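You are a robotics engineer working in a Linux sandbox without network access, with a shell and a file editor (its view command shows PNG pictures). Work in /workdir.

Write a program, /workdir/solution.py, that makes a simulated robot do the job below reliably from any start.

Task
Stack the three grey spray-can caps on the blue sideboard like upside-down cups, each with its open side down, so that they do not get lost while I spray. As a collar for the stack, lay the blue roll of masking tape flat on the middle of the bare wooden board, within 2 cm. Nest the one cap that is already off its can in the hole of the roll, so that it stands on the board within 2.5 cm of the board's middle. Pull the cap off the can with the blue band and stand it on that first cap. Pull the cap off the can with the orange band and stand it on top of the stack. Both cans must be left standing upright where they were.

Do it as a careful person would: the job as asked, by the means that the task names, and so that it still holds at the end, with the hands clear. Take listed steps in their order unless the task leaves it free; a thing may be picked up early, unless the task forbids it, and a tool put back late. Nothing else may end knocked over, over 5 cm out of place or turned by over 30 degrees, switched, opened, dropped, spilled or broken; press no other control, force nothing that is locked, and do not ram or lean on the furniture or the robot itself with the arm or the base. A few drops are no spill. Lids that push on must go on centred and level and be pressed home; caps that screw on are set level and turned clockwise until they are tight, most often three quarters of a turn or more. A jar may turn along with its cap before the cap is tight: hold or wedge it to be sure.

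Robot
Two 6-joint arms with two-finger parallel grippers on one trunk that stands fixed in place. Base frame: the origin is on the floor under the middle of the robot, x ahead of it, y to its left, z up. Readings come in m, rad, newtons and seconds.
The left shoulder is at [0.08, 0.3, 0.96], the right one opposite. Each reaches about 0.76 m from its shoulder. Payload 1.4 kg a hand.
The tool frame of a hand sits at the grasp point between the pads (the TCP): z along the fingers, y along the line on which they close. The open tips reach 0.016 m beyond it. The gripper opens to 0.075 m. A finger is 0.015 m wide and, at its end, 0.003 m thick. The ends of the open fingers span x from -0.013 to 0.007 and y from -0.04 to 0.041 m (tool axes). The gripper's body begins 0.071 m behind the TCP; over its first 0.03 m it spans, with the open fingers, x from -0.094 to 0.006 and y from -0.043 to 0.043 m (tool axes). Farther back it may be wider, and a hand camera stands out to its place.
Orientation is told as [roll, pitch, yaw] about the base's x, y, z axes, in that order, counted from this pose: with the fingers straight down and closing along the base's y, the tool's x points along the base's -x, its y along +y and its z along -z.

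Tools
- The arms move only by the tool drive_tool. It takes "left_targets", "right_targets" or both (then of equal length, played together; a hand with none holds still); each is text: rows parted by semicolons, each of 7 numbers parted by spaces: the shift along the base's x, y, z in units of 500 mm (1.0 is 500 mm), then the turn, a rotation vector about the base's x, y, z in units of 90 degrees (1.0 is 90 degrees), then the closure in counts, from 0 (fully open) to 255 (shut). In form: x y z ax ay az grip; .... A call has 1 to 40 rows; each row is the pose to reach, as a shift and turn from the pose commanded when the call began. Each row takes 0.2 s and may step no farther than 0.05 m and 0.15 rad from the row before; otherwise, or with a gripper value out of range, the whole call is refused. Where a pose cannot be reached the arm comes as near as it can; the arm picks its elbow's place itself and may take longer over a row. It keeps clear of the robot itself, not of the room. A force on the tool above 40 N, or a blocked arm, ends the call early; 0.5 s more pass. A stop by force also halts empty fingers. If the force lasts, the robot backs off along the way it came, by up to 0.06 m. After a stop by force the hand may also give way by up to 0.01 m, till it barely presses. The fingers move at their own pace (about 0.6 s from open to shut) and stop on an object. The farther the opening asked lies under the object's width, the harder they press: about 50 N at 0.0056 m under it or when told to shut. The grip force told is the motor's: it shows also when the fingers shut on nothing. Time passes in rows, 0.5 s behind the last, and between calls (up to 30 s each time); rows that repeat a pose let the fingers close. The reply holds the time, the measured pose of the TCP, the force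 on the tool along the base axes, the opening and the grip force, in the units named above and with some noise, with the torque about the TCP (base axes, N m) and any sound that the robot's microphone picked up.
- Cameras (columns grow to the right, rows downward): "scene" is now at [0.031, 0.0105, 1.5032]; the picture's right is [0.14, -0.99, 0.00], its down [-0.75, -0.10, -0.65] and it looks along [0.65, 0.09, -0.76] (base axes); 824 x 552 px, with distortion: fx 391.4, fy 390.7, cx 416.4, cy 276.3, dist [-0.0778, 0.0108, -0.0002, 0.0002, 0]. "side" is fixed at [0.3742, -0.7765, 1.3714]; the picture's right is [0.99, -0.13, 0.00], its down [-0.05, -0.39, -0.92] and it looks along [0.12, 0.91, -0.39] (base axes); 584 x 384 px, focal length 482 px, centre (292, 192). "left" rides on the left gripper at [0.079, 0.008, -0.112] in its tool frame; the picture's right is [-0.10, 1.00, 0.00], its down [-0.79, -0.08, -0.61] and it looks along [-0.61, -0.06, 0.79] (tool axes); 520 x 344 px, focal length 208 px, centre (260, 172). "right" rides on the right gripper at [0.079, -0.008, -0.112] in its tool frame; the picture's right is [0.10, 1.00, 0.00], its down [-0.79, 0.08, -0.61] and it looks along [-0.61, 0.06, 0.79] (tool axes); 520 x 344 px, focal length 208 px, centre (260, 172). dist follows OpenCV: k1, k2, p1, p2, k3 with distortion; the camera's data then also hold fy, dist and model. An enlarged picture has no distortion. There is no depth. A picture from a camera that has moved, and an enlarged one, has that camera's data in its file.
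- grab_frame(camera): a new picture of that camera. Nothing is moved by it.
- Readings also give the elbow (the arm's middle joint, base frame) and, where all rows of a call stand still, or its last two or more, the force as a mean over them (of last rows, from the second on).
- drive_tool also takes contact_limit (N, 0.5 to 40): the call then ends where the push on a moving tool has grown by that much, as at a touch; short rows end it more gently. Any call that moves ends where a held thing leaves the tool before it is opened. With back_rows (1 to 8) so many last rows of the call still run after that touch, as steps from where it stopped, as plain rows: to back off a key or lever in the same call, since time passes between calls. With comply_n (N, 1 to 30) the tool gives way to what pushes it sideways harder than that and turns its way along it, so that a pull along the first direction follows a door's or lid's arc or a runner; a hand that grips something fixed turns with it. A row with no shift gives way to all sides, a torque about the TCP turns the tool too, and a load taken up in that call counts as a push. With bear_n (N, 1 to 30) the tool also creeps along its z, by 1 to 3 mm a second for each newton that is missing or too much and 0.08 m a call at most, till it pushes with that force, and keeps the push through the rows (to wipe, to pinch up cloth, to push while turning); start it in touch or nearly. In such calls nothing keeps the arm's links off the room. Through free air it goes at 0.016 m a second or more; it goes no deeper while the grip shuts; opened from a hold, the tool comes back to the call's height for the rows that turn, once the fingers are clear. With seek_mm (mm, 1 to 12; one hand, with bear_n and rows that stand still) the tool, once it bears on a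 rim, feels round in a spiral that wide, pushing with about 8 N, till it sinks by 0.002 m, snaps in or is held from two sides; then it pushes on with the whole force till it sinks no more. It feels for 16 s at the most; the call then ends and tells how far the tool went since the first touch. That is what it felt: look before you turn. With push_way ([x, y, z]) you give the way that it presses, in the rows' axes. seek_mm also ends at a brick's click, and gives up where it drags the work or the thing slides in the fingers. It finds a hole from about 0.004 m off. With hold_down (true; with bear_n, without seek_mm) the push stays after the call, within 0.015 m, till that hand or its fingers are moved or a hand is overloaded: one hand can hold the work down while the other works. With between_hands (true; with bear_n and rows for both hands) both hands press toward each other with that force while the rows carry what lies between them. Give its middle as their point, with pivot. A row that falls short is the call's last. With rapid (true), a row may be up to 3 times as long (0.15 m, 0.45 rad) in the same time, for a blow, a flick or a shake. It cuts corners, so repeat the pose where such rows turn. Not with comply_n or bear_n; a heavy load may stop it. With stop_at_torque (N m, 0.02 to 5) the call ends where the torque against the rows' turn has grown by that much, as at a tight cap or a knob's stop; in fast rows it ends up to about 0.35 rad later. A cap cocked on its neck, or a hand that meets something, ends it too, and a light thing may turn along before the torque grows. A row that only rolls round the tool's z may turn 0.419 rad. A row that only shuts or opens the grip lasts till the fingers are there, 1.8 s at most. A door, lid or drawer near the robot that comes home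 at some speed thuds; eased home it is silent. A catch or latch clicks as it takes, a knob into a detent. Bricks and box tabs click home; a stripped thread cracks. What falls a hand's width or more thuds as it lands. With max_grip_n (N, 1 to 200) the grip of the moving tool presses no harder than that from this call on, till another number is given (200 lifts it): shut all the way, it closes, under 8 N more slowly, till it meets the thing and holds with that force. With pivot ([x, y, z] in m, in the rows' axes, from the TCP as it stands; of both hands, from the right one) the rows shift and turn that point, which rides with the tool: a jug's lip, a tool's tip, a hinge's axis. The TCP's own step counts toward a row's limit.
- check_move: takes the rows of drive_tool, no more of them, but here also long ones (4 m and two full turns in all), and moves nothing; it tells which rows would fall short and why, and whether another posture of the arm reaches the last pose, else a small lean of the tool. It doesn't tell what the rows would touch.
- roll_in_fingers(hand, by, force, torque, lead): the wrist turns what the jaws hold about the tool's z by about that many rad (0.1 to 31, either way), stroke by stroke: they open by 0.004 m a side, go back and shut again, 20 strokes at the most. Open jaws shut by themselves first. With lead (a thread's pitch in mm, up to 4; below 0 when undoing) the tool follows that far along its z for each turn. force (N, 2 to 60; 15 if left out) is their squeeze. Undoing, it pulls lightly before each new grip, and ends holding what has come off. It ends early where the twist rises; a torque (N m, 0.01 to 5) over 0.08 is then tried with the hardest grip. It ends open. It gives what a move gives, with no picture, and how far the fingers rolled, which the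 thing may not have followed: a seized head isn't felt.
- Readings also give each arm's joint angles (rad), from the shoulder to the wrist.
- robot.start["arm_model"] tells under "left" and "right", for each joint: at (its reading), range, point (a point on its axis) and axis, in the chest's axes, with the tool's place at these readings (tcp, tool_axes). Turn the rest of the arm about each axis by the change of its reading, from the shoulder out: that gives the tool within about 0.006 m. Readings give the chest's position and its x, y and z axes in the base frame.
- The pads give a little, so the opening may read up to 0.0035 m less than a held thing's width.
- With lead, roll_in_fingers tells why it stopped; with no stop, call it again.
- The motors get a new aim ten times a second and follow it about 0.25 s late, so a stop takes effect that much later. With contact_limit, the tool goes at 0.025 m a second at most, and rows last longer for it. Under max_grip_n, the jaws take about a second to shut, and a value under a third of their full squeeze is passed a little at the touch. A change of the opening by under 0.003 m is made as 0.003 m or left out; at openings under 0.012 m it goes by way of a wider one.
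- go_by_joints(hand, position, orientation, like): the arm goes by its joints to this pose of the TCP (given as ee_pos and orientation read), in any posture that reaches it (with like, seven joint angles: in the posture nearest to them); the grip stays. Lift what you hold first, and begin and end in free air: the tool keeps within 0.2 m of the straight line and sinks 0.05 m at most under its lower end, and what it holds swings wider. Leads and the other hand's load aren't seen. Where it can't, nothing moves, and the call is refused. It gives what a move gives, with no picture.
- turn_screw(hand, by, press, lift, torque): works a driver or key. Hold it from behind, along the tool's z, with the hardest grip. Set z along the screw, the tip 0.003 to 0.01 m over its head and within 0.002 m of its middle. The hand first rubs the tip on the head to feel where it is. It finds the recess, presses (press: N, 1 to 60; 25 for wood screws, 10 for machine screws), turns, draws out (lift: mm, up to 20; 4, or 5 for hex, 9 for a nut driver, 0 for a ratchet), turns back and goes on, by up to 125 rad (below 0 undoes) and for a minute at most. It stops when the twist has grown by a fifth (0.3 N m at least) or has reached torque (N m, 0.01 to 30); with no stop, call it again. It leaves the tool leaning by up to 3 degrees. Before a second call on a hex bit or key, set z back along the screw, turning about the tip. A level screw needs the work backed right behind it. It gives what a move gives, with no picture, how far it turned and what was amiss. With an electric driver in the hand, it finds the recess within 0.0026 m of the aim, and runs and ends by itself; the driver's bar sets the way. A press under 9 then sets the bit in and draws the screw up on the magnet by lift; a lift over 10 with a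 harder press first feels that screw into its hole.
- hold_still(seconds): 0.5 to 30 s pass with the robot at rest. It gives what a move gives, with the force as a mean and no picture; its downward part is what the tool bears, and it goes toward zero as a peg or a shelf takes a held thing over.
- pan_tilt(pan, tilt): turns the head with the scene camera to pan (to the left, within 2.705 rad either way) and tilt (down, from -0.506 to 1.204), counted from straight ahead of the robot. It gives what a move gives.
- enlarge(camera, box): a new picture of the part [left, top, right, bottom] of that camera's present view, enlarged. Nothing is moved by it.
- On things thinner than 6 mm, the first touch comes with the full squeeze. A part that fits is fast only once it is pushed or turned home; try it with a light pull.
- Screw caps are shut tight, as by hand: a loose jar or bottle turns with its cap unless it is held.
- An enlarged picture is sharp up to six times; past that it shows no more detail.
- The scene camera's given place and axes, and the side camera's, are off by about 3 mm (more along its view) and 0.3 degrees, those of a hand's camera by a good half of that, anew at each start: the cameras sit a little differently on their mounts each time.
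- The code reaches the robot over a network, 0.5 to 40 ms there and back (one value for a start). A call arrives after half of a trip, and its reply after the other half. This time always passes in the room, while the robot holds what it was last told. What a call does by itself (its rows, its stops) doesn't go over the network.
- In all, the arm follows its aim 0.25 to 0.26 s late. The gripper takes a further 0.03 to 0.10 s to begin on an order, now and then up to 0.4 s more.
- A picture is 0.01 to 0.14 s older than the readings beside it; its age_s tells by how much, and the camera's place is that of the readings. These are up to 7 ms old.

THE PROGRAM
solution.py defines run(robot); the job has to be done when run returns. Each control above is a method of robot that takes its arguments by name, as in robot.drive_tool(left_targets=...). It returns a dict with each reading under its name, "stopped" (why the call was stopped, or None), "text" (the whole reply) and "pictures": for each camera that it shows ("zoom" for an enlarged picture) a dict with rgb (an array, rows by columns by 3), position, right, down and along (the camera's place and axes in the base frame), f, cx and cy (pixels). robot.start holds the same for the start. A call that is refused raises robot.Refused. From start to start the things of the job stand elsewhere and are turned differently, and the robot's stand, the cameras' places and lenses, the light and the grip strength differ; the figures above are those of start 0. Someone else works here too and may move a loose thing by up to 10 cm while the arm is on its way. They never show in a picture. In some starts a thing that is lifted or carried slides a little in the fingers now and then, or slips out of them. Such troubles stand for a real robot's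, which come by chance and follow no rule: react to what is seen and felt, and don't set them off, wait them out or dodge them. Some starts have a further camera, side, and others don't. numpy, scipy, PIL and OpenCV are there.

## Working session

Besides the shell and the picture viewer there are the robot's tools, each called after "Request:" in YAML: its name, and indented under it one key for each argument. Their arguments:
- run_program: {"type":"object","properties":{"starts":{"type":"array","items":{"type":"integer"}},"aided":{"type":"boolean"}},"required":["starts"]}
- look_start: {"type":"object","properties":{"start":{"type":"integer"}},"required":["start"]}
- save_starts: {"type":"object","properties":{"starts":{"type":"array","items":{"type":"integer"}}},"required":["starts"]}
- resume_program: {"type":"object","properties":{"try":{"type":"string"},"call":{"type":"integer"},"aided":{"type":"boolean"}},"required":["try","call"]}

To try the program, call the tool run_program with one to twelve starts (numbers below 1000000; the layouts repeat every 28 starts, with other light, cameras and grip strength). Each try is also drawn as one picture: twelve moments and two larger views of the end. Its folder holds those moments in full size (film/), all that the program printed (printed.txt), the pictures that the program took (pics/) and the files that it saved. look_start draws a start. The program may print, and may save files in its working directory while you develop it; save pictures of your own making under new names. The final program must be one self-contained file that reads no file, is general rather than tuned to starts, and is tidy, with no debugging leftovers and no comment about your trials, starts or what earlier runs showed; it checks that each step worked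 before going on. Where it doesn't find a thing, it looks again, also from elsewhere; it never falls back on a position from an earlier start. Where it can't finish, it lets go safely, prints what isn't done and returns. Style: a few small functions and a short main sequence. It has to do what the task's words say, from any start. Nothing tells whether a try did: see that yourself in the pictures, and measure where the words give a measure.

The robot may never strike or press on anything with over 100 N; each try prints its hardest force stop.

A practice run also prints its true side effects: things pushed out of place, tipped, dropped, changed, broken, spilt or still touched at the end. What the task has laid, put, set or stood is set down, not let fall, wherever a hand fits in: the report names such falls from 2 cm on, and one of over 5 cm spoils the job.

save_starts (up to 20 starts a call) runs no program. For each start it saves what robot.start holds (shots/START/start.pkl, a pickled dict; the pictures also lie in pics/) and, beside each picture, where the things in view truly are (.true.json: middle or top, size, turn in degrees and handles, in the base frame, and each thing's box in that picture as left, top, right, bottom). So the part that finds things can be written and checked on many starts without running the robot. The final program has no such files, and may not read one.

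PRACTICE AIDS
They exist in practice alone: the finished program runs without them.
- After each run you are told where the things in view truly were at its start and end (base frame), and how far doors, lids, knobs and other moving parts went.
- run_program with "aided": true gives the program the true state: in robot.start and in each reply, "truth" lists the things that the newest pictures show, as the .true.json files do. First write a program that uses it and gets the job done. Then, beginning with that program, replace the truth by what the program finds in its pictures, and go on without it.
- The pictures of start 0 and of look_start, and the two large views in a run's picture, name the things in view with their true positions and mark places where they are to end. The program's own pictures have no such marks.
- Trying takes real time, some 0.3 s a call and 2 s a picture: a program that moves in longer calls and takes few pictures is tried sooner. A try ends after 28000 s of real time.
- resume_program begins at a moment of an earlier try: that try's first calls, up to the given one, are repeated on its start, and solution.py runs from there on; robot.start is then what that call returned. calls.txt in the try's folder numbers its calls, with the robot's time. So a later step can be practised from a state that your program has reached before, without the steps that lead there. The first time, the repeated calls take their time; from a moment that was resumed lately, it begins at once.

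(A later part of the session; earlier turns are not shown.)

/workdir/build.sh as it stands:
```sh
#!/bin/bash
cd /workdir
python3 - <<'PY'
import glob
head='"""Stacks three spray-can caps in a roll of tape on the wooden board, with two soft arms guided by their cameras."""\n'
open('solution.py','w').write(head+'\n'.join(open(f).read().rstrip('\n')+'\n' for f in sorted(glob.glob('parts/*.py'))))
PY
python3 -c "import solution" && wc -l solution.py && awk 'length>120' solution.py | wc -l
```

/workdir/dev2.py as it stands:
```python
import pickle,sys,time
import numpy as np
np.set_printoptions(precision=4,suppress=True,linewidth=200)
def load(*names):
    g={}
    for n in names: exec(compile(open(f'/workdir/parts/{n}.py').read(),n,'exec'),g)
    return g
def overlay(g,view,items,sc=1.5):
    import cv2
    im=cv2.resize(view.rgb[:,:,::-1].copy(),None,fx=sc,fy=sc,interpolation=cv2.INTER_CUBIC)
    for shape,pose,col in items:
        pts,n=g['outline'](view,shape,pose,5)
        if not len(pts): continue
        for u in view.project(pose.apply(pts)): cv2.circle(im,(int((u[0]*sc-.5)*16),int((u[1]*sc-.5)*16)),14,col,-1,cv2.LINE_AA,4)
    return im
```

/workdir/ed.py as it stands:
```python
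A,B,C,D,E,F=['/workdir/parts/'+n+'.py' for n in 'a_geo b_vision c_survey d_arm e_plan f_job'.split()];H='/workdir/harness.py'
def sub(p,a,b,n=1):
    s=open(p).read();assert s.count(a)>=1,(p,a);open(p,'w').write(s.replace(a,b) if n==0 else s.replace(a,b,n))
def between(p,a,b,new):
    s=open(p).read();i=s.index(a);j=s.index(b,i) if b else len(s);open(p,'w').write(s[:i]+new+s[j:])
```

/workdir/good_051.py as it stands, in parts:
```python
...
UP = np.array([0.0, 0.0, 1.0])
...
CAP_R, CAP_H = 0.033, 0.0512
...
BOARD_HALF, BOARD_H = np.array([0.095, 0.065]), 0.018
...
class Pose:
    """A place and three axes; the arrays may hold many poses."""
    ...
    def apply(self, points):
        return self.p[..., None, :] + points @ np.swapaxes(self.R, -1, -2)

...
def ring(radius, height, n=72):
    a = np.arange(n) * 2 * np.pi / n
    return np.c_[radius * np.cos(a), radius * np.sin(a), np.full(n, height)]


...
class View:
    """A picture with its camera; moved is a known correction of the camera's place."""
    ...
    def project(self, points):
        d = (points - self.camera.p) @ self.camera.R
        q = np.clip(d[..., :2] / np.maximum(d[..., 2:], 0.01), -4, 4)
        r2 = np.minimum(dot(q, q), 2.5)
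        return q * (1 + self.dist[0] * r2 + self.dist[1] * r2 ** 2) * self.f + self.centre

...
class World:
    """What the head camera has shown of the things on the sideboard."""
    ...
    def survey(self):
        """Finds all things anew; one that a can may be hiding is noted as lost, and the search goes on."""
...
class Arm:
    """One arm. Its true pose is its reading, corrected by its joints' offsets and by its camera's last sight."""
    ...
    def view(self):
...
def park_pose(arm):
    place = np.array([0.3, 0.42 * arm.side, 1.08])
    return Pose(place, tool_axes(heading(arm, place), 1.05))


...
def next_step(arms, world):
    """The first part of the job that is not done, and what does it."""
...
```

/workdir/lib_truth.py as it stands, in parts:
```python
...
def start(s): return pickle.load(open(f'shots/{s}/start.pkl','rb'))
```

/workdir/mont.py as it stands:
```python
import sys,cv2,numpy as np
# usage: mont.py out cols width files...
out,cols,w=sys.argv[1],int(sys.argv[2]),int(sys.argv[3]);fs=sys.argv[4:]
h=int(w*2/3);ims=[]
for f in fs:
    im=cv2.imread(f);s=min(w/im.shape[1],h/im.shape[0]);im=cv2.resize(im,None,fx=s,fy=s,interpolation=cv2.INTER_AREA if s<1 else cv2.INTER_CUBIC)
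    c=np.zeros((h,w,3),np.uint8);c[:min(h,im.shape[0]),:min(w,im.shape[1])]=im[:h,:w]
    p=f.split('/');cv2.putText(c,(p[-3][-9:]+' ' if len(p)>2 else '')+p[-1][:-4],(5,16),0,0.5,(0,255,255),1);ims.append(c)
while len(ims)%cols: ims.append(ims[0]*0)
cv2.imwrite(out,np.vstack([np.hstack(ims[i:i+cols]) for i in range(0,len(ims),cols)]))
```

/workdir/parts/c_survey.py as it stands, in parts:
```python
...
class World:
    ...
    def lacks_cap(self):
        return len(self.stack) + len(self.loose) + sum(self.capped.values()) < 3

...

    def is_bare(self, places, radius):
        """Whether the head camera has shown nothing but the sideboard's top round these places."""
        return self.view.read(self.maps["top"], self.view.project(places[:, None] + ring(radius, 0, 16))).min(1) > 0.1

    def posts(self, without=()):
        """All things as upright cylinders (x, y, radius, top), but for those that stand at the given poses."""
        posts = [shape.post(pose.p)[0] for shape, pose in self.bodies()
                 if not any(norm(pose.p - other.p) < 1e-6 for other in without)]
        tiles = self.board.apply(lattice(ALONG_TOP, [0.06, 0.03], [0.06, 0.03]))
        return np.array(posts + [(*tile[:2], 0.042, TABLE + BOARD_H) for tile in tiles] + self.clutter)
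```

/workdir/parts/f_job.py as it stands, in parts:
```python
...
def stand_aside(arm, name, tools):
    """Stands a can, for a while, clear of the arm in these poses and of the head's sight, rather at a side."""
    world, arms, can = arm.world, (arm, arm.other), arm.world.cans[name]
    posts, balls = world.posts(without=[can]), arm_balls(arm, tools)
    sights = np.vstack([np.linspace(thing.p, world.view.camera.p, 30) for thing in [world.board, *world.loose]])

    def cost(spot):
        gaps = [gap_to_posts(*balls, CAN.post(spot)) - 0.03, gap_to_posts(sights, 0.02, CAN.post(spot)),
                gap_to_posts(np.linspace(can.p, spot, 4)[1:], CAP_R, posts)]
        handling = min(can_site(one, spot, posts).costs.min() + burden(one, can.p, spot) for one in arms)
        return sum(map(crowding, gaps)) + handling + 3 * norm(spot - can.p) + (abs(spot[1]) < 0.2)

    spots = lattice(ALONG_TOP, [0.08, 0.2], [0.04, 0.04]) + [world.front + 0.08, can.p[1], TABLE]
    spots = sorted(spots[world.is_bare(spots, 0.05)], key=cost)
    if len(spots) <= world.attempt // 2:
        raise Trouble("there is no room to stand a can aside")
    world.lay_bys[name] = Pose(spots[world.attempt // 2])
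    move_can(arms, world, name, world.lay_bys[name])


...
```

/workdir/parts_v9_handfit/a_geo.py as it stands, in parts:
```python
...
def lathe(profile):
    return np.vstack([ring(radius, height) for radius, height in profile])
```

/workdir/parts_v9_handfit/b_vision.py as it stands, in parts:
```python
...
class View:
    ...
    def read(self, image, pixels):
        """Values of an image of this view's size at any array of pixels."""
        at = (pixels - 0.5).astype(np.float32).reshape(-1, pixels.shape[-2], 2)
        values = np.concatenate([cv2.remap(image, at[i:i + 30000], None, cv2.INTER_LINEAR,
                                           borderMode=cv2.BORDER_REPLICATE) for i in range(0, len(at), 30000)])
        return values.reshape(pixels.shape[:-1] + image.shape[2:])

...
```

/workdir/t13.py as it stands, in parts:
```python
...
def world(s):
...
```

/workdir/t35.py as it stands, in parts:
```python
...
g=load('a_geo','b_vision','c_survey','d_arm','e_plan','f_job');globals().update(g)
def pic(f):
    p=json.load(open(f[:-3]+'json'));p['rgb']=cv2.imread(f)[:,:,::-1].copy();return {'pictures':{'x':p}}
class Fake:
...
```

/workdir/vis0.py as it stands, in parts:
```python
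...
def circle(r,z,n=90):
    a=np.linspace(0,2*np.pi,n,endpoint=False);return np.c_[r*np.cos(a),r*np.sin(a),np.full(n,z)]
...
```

Request:
run_program:
  starts: [2,3,6,10,21,22,25,8]
  aided: true

```text
start 2: the program crashed; ended at 81 s after 45 calls; force stops 0; side effects: none; picture: runs/065_start2/film.png
truly, at the start (base frame, m): masking tape middle [0.393, 0.141, 0.812], turned -116.0 degrees; bare sample board middle [0.625, -0.028, 0.809], turned -175.0 degrees; lid middle [0.456, -0.03, 0.826], turned 90.0 degrees; spray can middle [0.542, 0.22, 0.889], turned 155.0 degrees; lid middle [0.542, 0.22, 0.973], turned 155.0 degrees; spray can middle [0.402, -0.178, 0.889], turned 166.0 degrees; lid middle [0.402, -0.178, 0.973], turned 166.0 degrees; dial middle [0.466, 0.45, 0.848], turned to 0.0 degrees (shut 0.0, open 355.0); kitchen timer middle [0.466, 0.45, 0.817], turned 90.0 degrees; hand vacuum power button middle [0.506, -0.442, 0.952], slid to -0.0 (shut 0.0, open 0.002); hand vacuum middle [0.52, -0.521, 0.876], turned 100.0 degrees; kitchen scale middle [0.656, 0.4, 0.809], turned 90.0 degrees; top sideboard drawer middle [0.474, -0.15, 0.63], slid to 0.0 (shut 0.0, open 0.308); kitchen scale tare button middle [0.742, 0.455, 0.819], slid to -0.0 (shut 0.0, open 0.002)
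truly, at the end (base frame, m): masking tape middle [0.393, 0.141, 0.812], turned -116.0 degrees; bare sample board middle [0.625, -0.028, 0.809], turned -175.0 degrees; lid middle [0.456, -0.03, 0.826], turned 90.0 degrees; spray can middle [0.542, 0.22, 0.889], turned 155.0 degrees; lid middle [0.542, 0.22, 0.973], turned 155.0 degrees; spray can middle [0.402, -0.178, 0.889], turned 166.0 degrees; lid middle [0.402, -0.178, 0.973], turned 166.0 degrees; hand vacuum power button middle [0.506, -0.442, 0.952], slid to -0.0 (shut 0.0, open 0.002); dial middle [0.466, 0.45, 0.848], turned to 0.0 degrees (shut 0.0, open 355.0); kitchen timer middle [0.466, 0.45, 0.817], turned 90.0 degrees; hand vacuum middle [0.52, -0.521, 0.876], turned 100.0 degrees; kitchen scale middle [0.656, 0.4, 0.809], turned 90.0 degrees
truly, parts that move: dial turns from 0 (shut) to 355 (open) degrees: 0 at the start, 0 to 0 on the way, 0 at the end; hand vacuum power button slides from 0 (shut) to 2 (open) mm: -0 at the start, -0 to -0 on the way, -0 at the end; top sideboard drawer slides from 0 (shut) to 308 (open) mm: 0 at the start, 0 to 0 on the way, 0 at the end; kitchen scale tare button slides from 0 (shut) to 2 (open) mm: -0 at the start, -0 to -0 on the way, -0 at the end
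Traceback (most recent call last):
  File "solution.py", line 48, in run
    g['run'](robot)
    ~~~~~~~~^^^^^^^
  File "/workdir/parts/f_job.py", line 500, in run
    wanting, step = next_step(arms, world)
                    ~~~~~~~~~^^^^^^^^^^^^^
  File "/workdir/parts/f_job.py", line 447, in next_step
    missing = world.lost or ["a cap"] * (world.has_bearings and world.lacks_cap())
                            ~~~~~~~~~~^~~~~~~~~~~~~~~~~~~~~~~~~~~~~~~~~~~~~~~~~~~~
TypeError: can't multiply sequence by non-int of type 'numpy.bool'

start 3: the program crashed; ended at 74 s after 43 calls; force stops 0; side effects: none; picture: runs/065_start3/film.png
truly, at the start (base frame, m): masking tape middle [0.446, 0.001, 0.812], turned -87.0 degrees; bare sample board middle [0.645, 0.033, 0.809], turned 106.0 degrees; lid middle [0.46, -0.126, 0.826], turned 90.0 degrees; spray can middle [0.449, 0.131, 0.889], turned 142.0 degrees; lid middle [0.449, 0.131, 0.973], turned 142.0 degrees; spray can middle [0.511, -0.205, 0.889], turned 91.0 degrees; lid middle [0.511, -0.205, 0.973], turned 91.0 degrees; dial middle [0.47, 0.354, 0.848], turned to 0.0 degrees (shut 0.0, open 355.0); kitchen timer middle [0.47, 0.354, 0.817], turned 90.0 degrees; hand vacuum power button middle [0.556, -0.442, 0.952], slid to -0.0 (shut 0.0, open 0.002); hand vacuum middle [0.57, -0.521, 0.876], turned 100.0 degrees; kitchen scale middle [0.66, 0.304, 0.809], turned 90.0 degrees; top sideboard drawer middle [0.524, -0.15, 0.63], slid to 0.0 (shut 0.0, open 0.308); kitchen scale tare button middle [0.746, 0.359, 0.819], slid to -0.0 (shut 0.0, open 0.002)
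truly, at the end (base frame, m): masking tape middle [0.446, 0.001, 0.812], turned -87.0 degrees; bare sample board middle [0.645, 0.033, 0.809], turned 106.0 degrees; lid middle [0.46, -0.126, 0.826], turned 90.0 degrees; spray can middle [0.449, 0.131, 0.889], turned 142.0 degrees; lid middle [0.449, 0.131, 0.973], turned 142.0 degrees; spray can middle [0.511, -0.205, 0.889], turned 91.0 degrees; lid middle [0.511, -0.205, 0.973], turned 91.0 degrees; hand vacuum power button middle [0.556, -0.442, 0.952], slid to -0.0 (shut 0.0, open 0.002); dial middle [0.47, 0.354, 0.848], turned to 0.0 degrees (shut 0.0, open 355.0); kitchen timer middle [0.47, 0.354, 0.817], turned 90.0 degrees; hand vacuum middle [0.57, -0.521, 0.876], turned 100.0 degrees
truly, parts that move: dial turns from 0 (shut) to 355 (open) degrees: 0 at the start, 0 to 0 on the way, 0 at the end; hand vacuum power button slides from 0 (shut) to 2 (open) mm: -0 at the start, -0 to -0 on the way, -0 at the end; top sideboard drawer slides from 0 (shut) to 308 (open) mm: 0 at the start, 0 to 0 on the way, 0 at the end; kitchen scale tare button slides from 0 (shut) to 2 (open) mm: -0 at the start, -0 to -0 on the way, -0 at the end
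Traceback (most recent call last):
  File "solution.py", line 48, in run
    g['run'](robot)
    ~~~~~~~~^^^^^^^
  File "/workdir/parts/f_job.py", line 500, in run
    wanting, step = next_step(arms, world)
                    ~~~~~~~~~^^^^^^^^^^^^^
  File "/workdir/parts/f_job.py", line 447, in next_step
    missing = world.lost or ["a cap"] * (world.has_bearings and world.lacks_cap())
                            ~~~~~~~~~~^~~~~~~~~~~~~~~~~~~~~~~~~~~~~~~~~~~~~~~~~~~~
TypeError: can't multiply sequence by non-int of type 'numpy.bool'

start 6: the program crashed; ended at 76 s after 43 calls; force stops 0; side effects: none; picture: runs/065_start6/film.png
truly, at the start (base frame, m): masking tape middle [0.423, 0.005, 0.812], turned 85.0 degrees; bare sample board middle [0.691, 0.03, 0.809], turned -8.0 degrees; lid middle [0.46, -0.102, 0.826], turned 90.0 degrees; spray can middle [0.445, 0.166, 0.889], turned 90.0 degrees; lid middle [0.445, 0.166, 0.973], turned 90.0 degrees; spray can middle [0.495, -0.202, 0.889], turned -88.0 degrees; lid middle [0.495, -0.202, 0.973], turned -88.0 degrees; dial middle [0.47, 0.378, 0.848], turned to 0.0 degrees (shut 0.0, open 355.0); kitchen timer middle [0.47, 0.378, 0.817], turned 90.0 degrees; hand vacuum middle [0.57, -0.521, 0.876], turned 100.0 degrees; kitchen scale middle [0.66, 0.328, 0.809], turned 90.0 degrees; top sideboard drawer middle [0.524, -0.15, 0.63], slid to 0.0 (shut 0.0, open 0.308); kitchen scale tare button middle [0.746, 0.383, 0.819], slid to -0.0 (shut 0.0, open 0.002)
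truly, at the end (base frame, m): masking tape middle [0.423, 0.005, 0.812], turned 85.0 degrees; bare sample board middle [0.691, 0.03, 0.809], turned -8.0 degrees; lid middle [0.46, -0.102, 0.826], turned 90.0 degrees; spray can middle [0.445, 0.166, 0.889], turned 90.0 degrees; lid middle [0.445, 0.166, 0.973], turned 90.0 degrees; spray can middle [0.495, -0.202, 0.889], turned -88.0 degrees; lid middle [0.495, -0.202, 0.973], turned -88.0 degrees; hand vacuum power button middle [0.556, -0.442, 0.952], slid to -0.0 (shut 0.0, open 0.002); dial middle [0.47, 0.378, 0.848], turned to 0.0 degrees (shut 0.0, open 355.0); kitchen timer middle [0.47, 0.378, 0.817], turned 90.0 degrees; hand vacuum middle [0.57, -0.521, 0.876], turned 100.0 degrees
truly, parts that move: dial turns from 0 (shut) to 355 (open) degrees: 0 at the start, 0 to 0 on the way, 0 at the end; top sideboard drawer slides from 0 (shut) to 308 (open) mm: 0 at the start, 0 to 0 on the way, 0 at the end; kitchen scale tare button slides from 0 (shut) to 2 (open) mm: -0 at the start, -0 to -0 on the way, -0 at the end; hand vacuum power button slides from 0 (shut) to 2 (open) mm: -0 at the start, -0 to -0 on the way, -0 at the end
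Traceback (most recent call last):
  File "solution.py", line 48, in run
    g['run'](robot)
    ~~~~~~~~^^^^^^^
  File "/workdir/parts/f_job.py", line 500, in run
    wanting, step = next_step(arms, world)
                    ~~~~~~~~~^^^^^^^^^^^^^
  File "/workdir/parts/f_job.py", line 447, in next_step
    missing = world.lost or ["a cap"] * (world.has_bearings and world.lacks_cap())
                            ~~~~~~~~~~^~~~~~~~~~~~~~~~~~~~~~~~~~~~~~~~~~~~~~~~~~~~
TypeError: can't multiply sequence by non-int of type 'numpy.bool'

start 10: the program crashed; ended at 93 s after 45 calls; force stops 0; side effects: none; picture: runs/065_start10/film.png
truly, at the start (base frame, m): masking tape middle [0.475, 0.014, 0.812], turned -90.0 degrees; bare sample board middle [0.699, -0.035, 0.809], turned 73.0 degrees; lid middle [0.46, -0.093, 0.826], turned 90.0 degrees; spray can middle [0.417, 0.182, 0.889], turned 137.0 degrees; lid middle [0.417, 0.182, 0.973], turned 137.0 degrees; spray can middle [0.412, -0.185, 0.889], turned 65.0 degrees; lid middle [0.412, -0.185, 0.973], turned 65.0 degrees; dial middle [0.47, 0.387, 0.848], turned to 0.0 degrees (shut 0.0, open 355.0); kitchen timer middle [0.47, 0.387, 0.817], turned 90.0 degrees; kitchen scale middle [0.66, 0.337, 0.809], turned 90.0 degrees; top sideboard drawer middle [0.524, -0.25, 0.63], slid to 0.0 (shut 0.0, open 0.308); hand vacuum middle [0.57, -0.621, 0.876], turned 100.0 degrees; kitchen scale tare button middle [0.746, 0.392, 0.819], slid to -0.0 (shut 0.0, open 0.002)
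truly, at the end (base frame, m): masking tape middle [0.475, 0.014, 0.812], turned -90.0 degrees; bare sample board middle [0.699, -0.035, 0.809], turned 73.0 degrees; lid middle [0.46, -0.093, 0.826], turned 90.0 degrees; spray can middle [0.417, 0.182, 0.889], turned 137.0 degrees; lid middle [0.417, 0.182, 0.973], turned 137.0 degrees; spray can middle [0.412, -0.185, 0.889], turned 65.0 degrees; lid middle [0.412, -0.185, 0.973], turned 65.0 degrees; dial middle [0.47, 0.387, 0.848], turned to 0.0 degrees (shut 0.0, open 355.0); hand vacuum power button middle [0.556, -0.542, 0.952], slid to -0.0 (shut 0.0, open 0.002); kitchen timer middle [0.47, 0.387, 0.817], turned 90.0 degrees; hand vacuum middle [0.57, -0.621, 0.876], turned 100.0 degrees
truly, parts that move: dial turns from 0 (shut) to 355 (open) degrees: 0 at the start, 0 to 0 on the way, 0 at the end; top sideboard drawer slides from 0 (shut) to 308 (open) mm: 0 at the start, 0 to 0 on the way, 0 at the end; kitchen scale tare button slides from 0 (shut) to 2 (open) mm: -0 at the start, -0 to -0 on the way, -0 at the end; hand vacuum power button slides from 0 (shut) to 2 (open) mm: -0 at the start, -0 to -0 on the way, -0 at the end
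Traceback (most recent call last):
  File "solution.py", line 48, in run
    g['run'](robot)
    ~~~~~~~~^^^^^^^
  File "/workdir/parts/f_job.py", line 500, in run
    wanting, step = next_step(arms, world)
                    ~~~~~~~~~^^^^^^^^^^^^^
  File "/workdir/parts/f_job.py", line 447, in next_step
    missing = world.lost or ["a cap"] * (world.has_bearings and world.lacks_cap())
                            ~~~~~~~~~~^~~~~~~~~~~~~~~~~~~~~~~~~~~~~~~~~~~~~~~~~~~~
TypeError: can't multiply sequence by non-int of type 'numpy.bool'

start 21: the program crashed; ended at 85 s after 45 calls; force stops 0; side effects: none; picture: runs/065_start21/film.png
truly, at the start (base frame, m): masking tape middle [0.411, 0.204, 0.812], turned -15.0 degrees; bare sample board middle [0.648, 0.063, 0.809], turned -108.0 degrees; lid middle [0.41, 0.01, 0.826], turned 90.0 degrees; spray can middle [0.543, 0.246, 0.889], turned 112.0 degrees; lid middle [0.543, 0.246, 0.973], turned 112.0 degrees; spray can middle [0.429, -0.082, 0.889], turned -104.0 degrees; lid middle [0.429, -0.082, 0.973], turned -104.0 degrees; dial middle [0.42, 0.49, 0.848], turned to 0.0 degrees (shut 0.0, open 355.0); kitchen timer middle [0.42, 0.49, 0.817], turned 90.0 degrees; kitchen scale middle [0.61, 0.44, 0.809], turned 90.0 degrees; hand vacuum middle [0.52, -0.521, 0.876], turned 100.0 degrees; top sideboard drawer middle [0.474, -0.15, 0.63], slid to 0.0 (shut 0.0, open 0.308)
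truly, at the end (base frame, m): masking tape middle [0.411, 0.204, 0.812], turned -15.0 degrees; bare sample board middle [0.648, 0.063, 0.809], turned -108.0 degrees; lid middle [0.41, 0.01, 0.826], turned 90.0 degrees; spray can middle [0.543, 0.246, 0.889], turned 112.0 degrees; lid middle [0.543, 0.246, 0.973], turned 112.0 degrees; spray can middle [0.429, -0.082, 0.889], turned -104.0 degrees; lid middle [0.429, -0.082, 0.973], turned -104.0 degrees; hand vacuum power button middle [0.506, -0.442, 0.952], slid to -0.0 (shut 0.0, open 0.002); dial middle [0.42, 0.49, 0.848], turned to 0.0 degrees (shut 0.0, open 355.0); kitchen timer middle [0.42, 0.49, 0.817], turned 90.0 degrees; hand vacuum middle [0.52, -0.521, 0.876], turned 100.0 degrees; kitchen scale middle [0.61, 0.44, 0.809], turned 90.0 degrees
truly, parts that move: dial turns from 0 (shut) to 355 (open) degrees: 0 at the start, 0 to 0 on the way, 0 at the end; top sideboard drawer slides from 0 (shut) to 308 (open) mm: 0 at the start, 0 to 0 on the way, 0 at the end; hand vacuum power button slides from 0 (shut) to 2 (open) mm: -0 at the start, -0 to -0 on the way, -0 at the end; kitchen scale tare button slides from 0 (shut) to 2 (open) mm: -0 at the start, -0 to -0 on the way, -0 at the end
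Traceback (most recent call last):
  File "solution.py", line 48, in run
    g['run'](robot)
    ~~~~~~~~^^^^^^^
  File "/workdir/parts/f_job.py", line 500, in run
    wanting, step = next_step(arms, world)
                    ~~~~~~~~~^^^^^^^^^^^^^
  File "/workdir/parts/f_job.py", line 447, in next_step
    missing = world.lost or ["a cap"] * (world.has_bearings and world.lacks_cap())
                            ~~~~~~~~~~^~~~~~~~~~~~~~~~~~~~~~~~~~~~~~~~~~~~~~~~~~~~
TypeError: can't multiply sequence by non-int of type 'numpy.bool'

start 22: the program crashed; ended at 72 s after 43 calls; force stops 0; side effects: none; picture: runs/065_start22/film.png
truly, at the start (base frame, m): masking tape middle [0.429, -0.029, 0.812], turned 173.0 degrees; bare sample board middle [0.627, -0.102, 0.809], turned 112.0 degrees; lid middle [0.41, -0.15, 0.826], turned 90.0 degrees; spray can middle [0.431, 0.089, 0.889], turned 95.0 degrees; lid middle [0.431, 0.089, 0.973], turned 95.0 degrees; spray can middle [0.425, -0.238, 0.889], turned 4.0 degrees; lid middle [0.425, -0.238, 0.973], turned 4.0 degrees; dial middle [0.42, 0.33, 0.848], turned to 0.0 degrees (shut 0.0, open 355.0); kitchen timer middle [0.42, 0.33, 0.817], turned 90.0 degrees; hand vacuum middle [0.52, -0.521, 0.876], turned 100.0 degrees; kitchen scale middle [0.61, 0.28, 0.809], turned 90.0 degrees; kitchen scale tare button middle [0.696, 0.335, 0.819], slid to -0.0 (shut 0.0, open 0.002); top sideboard drawer middle [0.474, -0.15, 0.63], slid to 0.0 (shut 0.0, open 0.308)
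truly, at the end (base frame, m): masking tape middle [0.429, -0.029, 0.812], turned 173.0 degrees; bare sample board middle [0.627, -0.102, 0.809], turned 112.0 degrees; lid middle [0.41, -0.15, 0.826], turned 90.0 degrees; spray can middle [0.431, 0.089, 0.889], turned 95.0 degrees; lid middle [0.431, 0.089, 0.973], turned 95.0 degrees; spray can middle [0.425, -0.238, 0.889], turned 4.0 degrees; lid middle [0.425, -0.238, 0.973], turned 4.0 degrees; hand vacuum power button middle [0.506, -0.442, 0.952], slid to -0.0 (shut 0.0, open 0.002); dial middle [0.42, 0.33, 0.848], turned to 0.0 degrees (shut 0.0, open 355.0); hand vacuum middle [0.52, -0.521, 0.876], turned 100.0 degrees; kitchen timer middle [0.42, 0.33, 0.817], turned 90.0 degrees; kitchen scale middle [0.61, 0.28, 0.809], turned 90.0 degrees
truly, parts that move: dial turns from 0 (shut) to 355 (open) degrees: 0 at the start, 0 to 0 on the way, 0 at the end; kitchen scale tare button slides from 0 (shut) to 2 (open) mm: -0 at the start, -0 to -0 on the way, -0 at the end; top sideboard drawer slides from 0 (shut) to 308 (open) mm: 0 at the start, 0 to 0 on the way, 0 at the end; hand vacuum power button slides from 0 (shut) to 2 (open) mm: -0 at the start, -0 to -0 on the way, -0 at the end
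Traceback (most recent call last):
  File "solution.py", line 48, in run
    g['run'](robot)
    ~~~~~~~~^^^^^^^
  File "/workdir/parts/f_job.py", line 500, in run
    wanting, step = next_step(arms, world)
                    ~~~~~~~~~^^^^^^^^^^^^^
  File "/workdir/parts/f_job.py", line 447, in next_step
    missing = world.lost or ["a cap"] * (world.has_bearings and world.lacks_cap())
                            ~~~~~~~~~~^~~~~~~~~~~~~~~~~~~~~~~~~~~~~~~~~~~~~~~~~~~~
TypeError: can't multiply sequence by non-int of type 'numpy.bool'

start 25: the program crashed; ended at 84 s after 45 calls; force stops 0; side effects: none; picture: runs/065_start25/film.png
truly, at the start (base frame, m): masking tape middle [0.462, 0.074, 0.812], turned -97.0 degrees; bare sample board middle [0.664, -0.006, 0.809], turned -75.0 degrees; lid middle [0.46, -0.053, 0.826], turned 90.0 degrees; spray can middle [0.539, 0.198, 0.889], turned -22.0 degrees; lid middle [0.539, 0.198, 0.973], turned -22.0 degrees; spray can middle [0.531, -0.204, 0.889], turned 54.0 degrees; lid middle [0.531, -0.204, 0.973], turned 54.0 degrees; dial middle [0.47, 0.427, 0.848], turned to 0.0 degrees (shut 0.0, open 355.0); kitchen timer middle [0.47, 0.427, 0.817], turned 90.0 degrees; kitchen scale middle [0.66, 0.377, 0.809], turned 90.0 degrees; top sideboard drawer middle [0.524, -0.25, 0.63], slid to 0.0 (shut 0.0, open 0.308); hand vacuum middle [0.57, -0.621, 0.876], turned 100.0 degrees; kitchen scale tare button middle [0.746, 0.432, 0.819], slid to -0.0 (shut 0.0, open 0.002)
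truly, at the end (base frame, m): masking tape middle [0.462, 0.074, 0.812], turned -97.0 degrees; bare sample board middle [0.664, -0.006, 0.809], turned -75.0 degrees; lid middle [0.46, -0.053, 0.826], turned 90.0 degrees; spray can middle [0.539, 0.198, 0.889], turned -22.0 degrees; lid middle [0.539, 0.198, 0.973], turned -22.0 degrees; spray can middle [0.531, -0.204, 0.889], turned 54.0 degrees; lid middle [0.531, -0.204, 0.973], turned 54.0 degrees; dial middle [0.47, 0.427, 0.848], turned to 0.0 degrees (shut 0.0, open 355.0); kitchen timer middle [0.47, 0.427, 0.817], turned 90.0 degrees; hand vacuum power button middle [0.556, -0.542, 0.952], slid to -0.0 (shut 0.0, open 0.002); hand vacuum middle [0.57, -0.621, 0.876], turned 100.0 degrees; kitchen scale middle [0.66, 0.377, 0.809], turned 90.0 degrees
truly, parts that move: dial turns from 0 (shut) to 355 (open) degrees: 0 at the start, 0 to 0 on the way, 0 at the end; top sideboard drawer slides from 0 (shut) to 308 (open) mm: 0 at the start, 0 to 0 on the way, 0 at the end; kitchen scale tare button slides from 0 (shut) to 2 (open) mm: -0 at the start, -0 to -0 on the way, -0 at the end; hand vacuum power button slides from 0 (shut) to 2 (open) mm: -0 at the start, -0 to -0 on the way, -0 at the end
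Traceback (most recent call last):
  File "solution.py", line 48, in run
    g['run'](robot)
    ~~~~~~~~^^^^^^^
  File "/workdir/parts/f_job.py", line 500, in run
    wanting, step = next_step(arms, world)
                    ~~~~~~~~~^^^^^^^^^^^^^
  File "/workdir/parts/f_job.py", line 447, in next_step
    missing = world.lost or ["a cap"] * (world.has_bearings and world.lacks_cap())
                            ~~~~~~~~~~^~~~~~~~~~~~~~~~~~~~~~~~~~~~~~~~~~~~~~~~~~~~
TypeError: can't multiply sequence by non-int of type 'numpy.bool'

start 8: the program crashed; ended at 70 s after 41 calls; force stops 0; side effects: none; picture: runs/065_start8/film.png
truly, at the start (base frame, m): masking tape middle [0.446, 0.061, 0.812], turned 180.0 degrees; bare sample board middle [0.683, 0.104, 0.809], turned 57.0 degrees; lid middle [0.46, -0.097, 0.826], turned 90.0 degrees; spray can middle [0.411, 0.205, 0.889], turned 178.0 degrees; lid middle [0.411, 0.205, 0.973], turned 178.0 degrees; spray can middle [0.483, -0.228, 0.889], turned 30.0 degrees; lid middle [0.483, -0.228, 0.973], turned 30.0 degrees; dial middle [0.47, 0.383, 0.848], turned to 0.0 degrees (shut 0.0, open 355.0); kitchen timer middle [0.47, 0.383, 0.817], turned 90.0 degrees; kitchen scale middle [0.66, 0.333, 0.809], turned 90.0 degrees; kitchen scale tare button middle [0.746, 0.388, 0.819], slid to -0.0 (shut 0.0, open 0.002); hand vacuum middle [0.57, -0.521, 0.876], turned 100.0 degrees; top sideboard drawer middle [0.524, -0.15, 0.63], slid to 0.0 (shut 0.0, open 0.308)
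truly, at the end (base frame, m): masking tape middle [0.446, 0.061, 0.812], turned 180.0 degrees; bare sample board middle [0.683, 0.104, 0.809], turned 57.0 degrees; lid middle [0.46, -0.097, 0.826], turned 90.0 degrees; spray can middle [0.411, 0.205, 0.889], turned 178.0 degrees; lid middle [0.411, 0.205, 0.973], turned 178.0 degrees; spray can middle [0.483, -0.228, 0.889], turned 30.0 degrees; lid middle [0.483, -0.228, 0.973], turned 30.0 degrees; hand vacuum power button middle [0.556, -0.442, 0.952], slid to -0.0 (shut 0.0, open 0.002); dial middle [0.47, 0.383, 0.848], turned to 0.0 degrees (shut 0.0, open 355.0); kitchen timer middle [0.47, 0.383, 0.817], turned 90.0 degrees; hand vacuum middle [0.57, -0.521, 0.876], turned 100.0 degrees
truly, parts that move: dial turns from 0 (shut) to 355 (open) degrees: 0 at the start, 0 to 0 on the way, 0 at the end; kitchen scale tare button slides from 0 (shut) to 2 (open) mm: -0 at the start, -0 to -0 on the way, -0 at the end; top sideboard drawer slides from 0 (shut) to 308 (open) mm: 0 at the start, 0 to 0 on the way, 0 at the end; hand vacuum power button slides from 0 (shut) to 2 (open) mm: -0 at the start, -0 to -0 on the way, -0 at the end
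Traceback (most recent call last):
  File "solution.py", line 48, in run
    g['run'](robot)
    ~~~~~~~~^^^^^^^
  File "/workdir/parts/f_job.py", line 500, in run
    wanting, step = next_step(arms, world)
                    ~~~~~~~~~^^^^^^^^^^^^^
  File "/workdir/parts/f_job.py", line 447, in next_step
    missing = world.lost or ["a cap"] * (world.has_bearings and world.lacks_cap())
                            ~~~~~~~~~~^~~~~~~~~~~~~~~~~~~~~~~~~~~~~~~~~~~~~~~~~~~~
TypeError: can't multiply sequence by non-int of type 'numpy.bool'
```

```bash
cd /workdir && cp good_051.py solution.py && python3 - <<'EOF'
import sys; sys.path.insert(0,'/workdir')
from ed import *
sub(F,'''    missing = world.lost or ["a cap"] * (world.has_bearings and world.lacks_cap())
''','''    missing = world.lost or (["a cap"] if world.has_bearings and world.lacks_cap() else [])
''')
EOF
cat > t44.py <<'EOF'
"""dry run of the search and of the choice of a lay-by"""
import t35,t40,glob,pickle,numpy as np,cv2,time
from t35 import *
def job(d):
    z=sorted(glob.glob(d+'/pics/*.png'),key=lambda f:int(f.split('/')[-1].split('_')[0]));r=t35.Fake();w=World(r)
    i=[i for i,f in enumerate(z) if 'scene' in f][2];r.scene=pic(z[i]);r.zooms=[]
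    for h in z[i+1:]:
        if 'zoom' not in h:break
        r.zooms.append(pic(h))
    w.survey();w.has_bearings=True;w.attempt=1
    views=[pickle.load(open(f,'rb')) for f in sorted(glob.glob(d+'/view*.pkl'))][-2:]
    r.start=pickle.load(open(glob.glob('shots/0/start.pkl')[0],'rb'))
    arms=left,right=Arm(r,w,'left'),Arm(r,w,'right');left.other,right.other=right,left
    for a in arms:
        a.reading=a.command=park_pose(a);v,=[v for v in views if v['arm']==a.name]
        a.view=lambda v=v:View({'pictures':v['pic']},Pose(*v['moved']))
    w.tape=Pose(w.board.p+BOARD_H*UP);w.loose={};out=[]
    g['travel']=lambda *a:None
    im=w.view.rgb[:,:,::-1].copy()
    def mv(arms,world,name,place):
        out.append((name,world.cans[name].p[:2].round(2).tolist(),place.p[:2].round(2).tolist()))
        for u in w.view.project(place.apply(ring(CAP_R,0,36))).astype(int):cv2.circle(im,tuple(u),1,(0,255,255) if name=='orange' else (255,0,0),-1)
    g['move_can']=mv
    for _ in range(2):
        w.loose={};t=time.process_time()
        try: next_step(arms,w)[1]()
        except Trouble as e: out.append(str(e))
        out.append('%.1fs'%(time.process_time()-t))
    for u in w.view.project(Pose(views[0]['cap']).apply(ring(CAP_R,0,36))).astype(int):cv2.circle(im,tuple(u),1,(0,0,255),-1)
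    cv2.imwrite('/tmp/h/L%s.jpg'%d[9:],im[170:400,100:750])
    return d,views[0]['cap'][:2].round(2),out
if __name__=='__main__':
    with Pool(2) as p:
        for r in p.map(job,sorted(glob.glob('runs/064_*')),1):print(*r)
EOF
ls shots | head -3; python3 t44.py && python3 mont.py /tmp/m.png 3 600 /tmp/h/L*.jpg
```

```text
0
1
10
runs/064_start1 [ 0.46 -0.14] [('orange', [0.43, -0.24], [0.43, -0.44]), '0.5s', 'nothing is hidden behind the cans', '0.0s']
runs/064_start10 [0.53 0.23] [('blue', [0.42, 0.18], [0.58, 0.1]), '0.6s', 'nothing is hidden behind the cans', '0.0s']
runs/064_start12 [ 0.46 -0.21] [('blue', [0.62, 0.05], [0.46, 0.05]), '1.5s', ('orange', [0.55, -0.31], [0.46, -0.35]), '0.8s']
runs/064_start15 [ 0.46 -0.07] [('blue', [0.48, 0.18], [0.46, 0.34]), '0.8s', ('orange', [0.6, -0.12], [0.62, -0.28]), '2.1s']
runs/064_start19 [ 0.46 -0.03] [('orange', [0.41, -0.18], [0.45, -0.38]), '0.8s', 'nothing is hidden behind the cans', '0.0s']
runs/064_start2 [ 0.51 -0.23] [('orange', [0.4, -0.18], [0.39, -0.38]), '0.7s', 'nothing is hidden behind the cans', '0.0s']
runs/064_start21 [ 0.54 -0.11] [('orange', [0.42, -0.08], [0.45, -0.28]), '2.2s', 'nothing is hidden behind the cans', '0.0s']
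runs/064_start22 [0.54 0.11] [('blue', [0.43, 0.09], [0.45, 0.25]), '0.6s', ('orange', [0.42, -0.24], [0.41, -0.44]), '0.5s']
runs/064_start25 [ 0.64 -0.25] [('orange', [0.53, -0.21], [0.46, -0.41]), '2.1s', 'nothing is hidden behind the cans', '0.0s']
runs/064_start3 [0.56 0.16] [('blue', [0.44, 0.13], [0.48, 0.29]), '0.5s', 'nothing is hidden behind the cans', '0.0s']
runs/064_start6 [ 0.6  -0.25] [('orange', [0.49, -0.2], [0.46, -0.4]), '1.2s', 'nothing is hidden behind the cans', '0.0s']
runs/064_start8 [0.5  0.25] [('blue', [0.41, 0.21], [0.57, 0.01]), '0.5s', 'nothing is hidden behind the cans', '0.0s']
```

View /tmp/m.png

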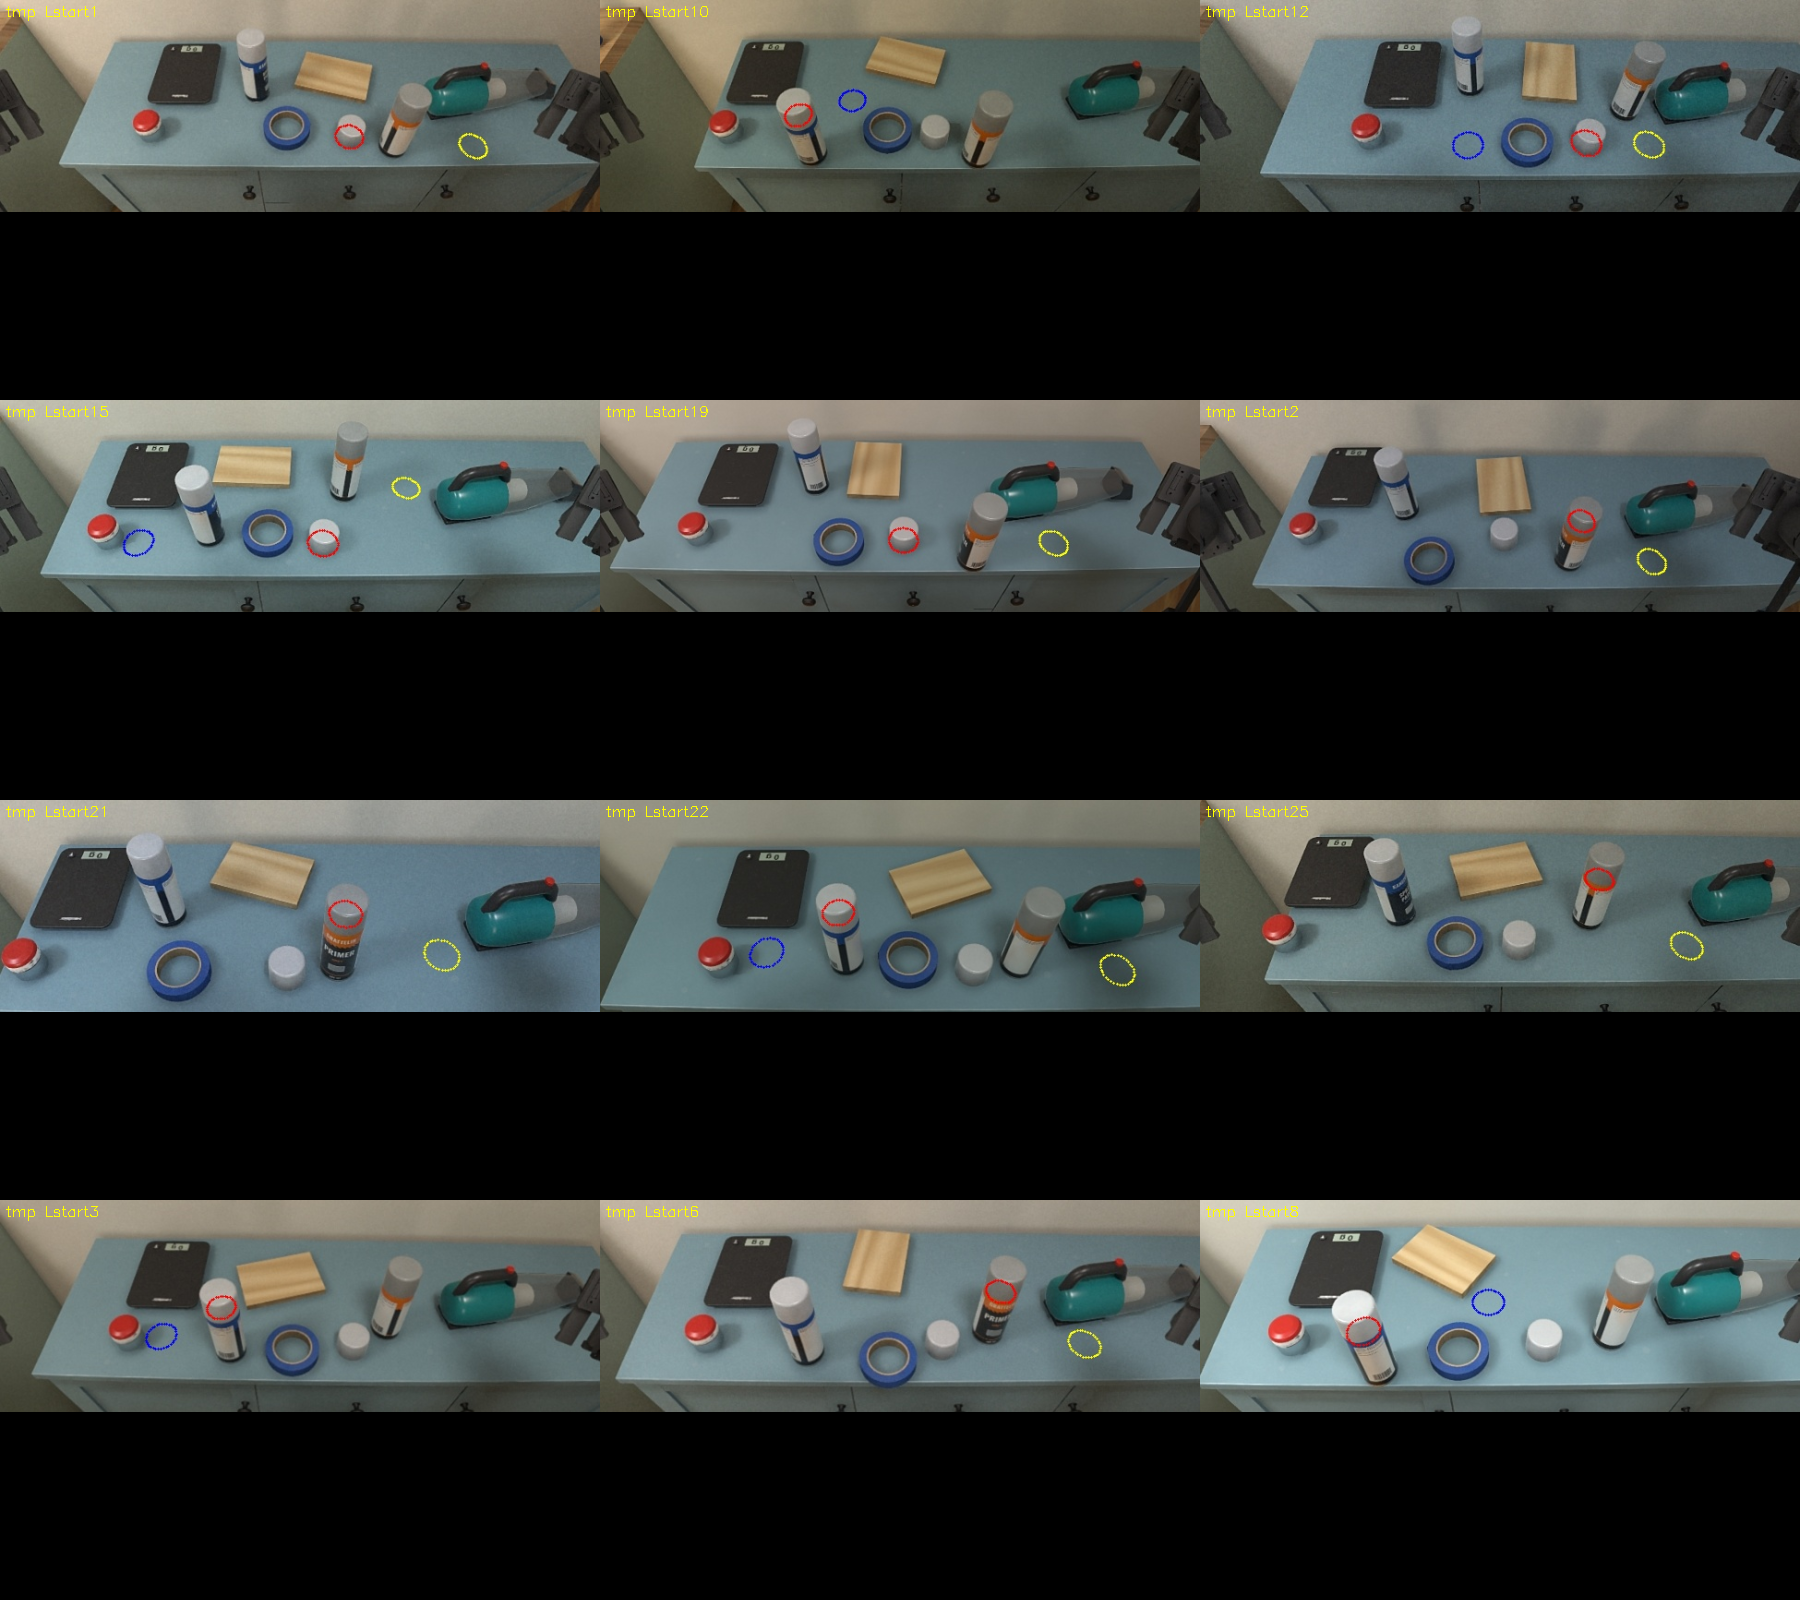

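```bash
cd /workdir && python3 - <<'EOF'
import sys; sys.path.insert(0,'/workdir')
from ed import *
between(C,"    def is_bare(self, places, radius):","    def posts(self",'''    def is_bare(self, places):
        """Whether the picture shows nothing but the sideboard's top round these places."""
        around = places[:, None] + lathe([(0.03, 0), (0.065, 0)])
        return self.view.read(self.maps["top"], self.view.project(around)).min(1) > 0.1

''')
sub(F,"world.is_bare(spots, 0.05)","world.is_bare(spots)")
EOF
sed -i 's/    w.tape=Pose(w.board.p+BOARD_H\*UP);/    [w.maps["top"].__setitem__(w.view.silhouette(p.apply(s.hull),4)>0,1) for s,p in [(TAPE,w.tape)]+[(CAP,c) for c in w.loose]];w.tape=Pose(w.board.p+BOARD_H*UP);/' t44.py; python3 t44.py; ./build.sh; cp stub_hide2.py solution.py
```

```text
runs/064_start1 [ 0.46 -0.14] [('orange', [0.43, -0.24], [0.43, -0.04]), '0.9s', 'nothing is hidden behind the cans', '0.0s']
runs/064_start10 [0.53 0.23] [('blue', [0.42, 0.18], [0.46, 0.06]), '2.1s', 'nothing is hidden behind the cans', '0.0s']
runs/064_start12 [ 0.46 -0.21] [('blue', [0.62, 0.05], [0.5, -0.03]), '2.4s', ('orange', [0.55, -0.31], [0.46, -0.35]), '1.6s']
runs/064_start15 [ 0.46 -0.07] [('blue', [0.48, 0.18], [0.46, -0.02]), '1.4s', ('orange', [0.6, -0.12], [0.62, -0.28]), '3.1s']
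runs/064_start19 [ 0.46 -0.03] [('orange', [0.41, -0.18], [0.45, -0.38]), '1.8s', 'nothing is hidden behind the cans', '0.0s']
runs/064_start2 [ 0.51 -0.23] [('orange', [0.4, -0.18], [0.39, -0.38]), '1.1s', 'nothing is hidden behind the cans', '0.0s']
runs/064_start21 [ 0.54 -0.11] [('orange', [0.42, -0.08], [0.45, -0.28]), '2.3s', 'nothing is hidden behind the cans', '0.0s']
runs/064_start22 [0.54 0.11] [('blue', [0.43, 0.09], [0.41, -0.03]), '1.1s', ('orange', [0.42, -0.24], [0.41, -0.04]), '0.9s']
runs/064_start25 [ 0.64 -0.25] [('orange', [0.53, -0.21], [0.46, -0.41]), '2.3s', 'nothing is hidden behind the cans', '0.0s']
runs/064_start3 [0.56 0.16] [('blue', [0.44, 0.13], [0.44, -0.07]), '1.3s', 'nothing is hidden behind the cans', '0.0s']
runs/064_start6 [ 0.6  -0.25] [('orange', [0.49, -0.2], [0.42, -0.08]), '1.5s', 'nothing is hidden behind the cans', '0.0s']
runs/064_start8 [0.5  0.25] [('blue', [0.41, 0.21], [0.41, 0.05]), '1.2s', 'nothing is hidden behind the cans', '0.0s']
1549 solution.py
0
```

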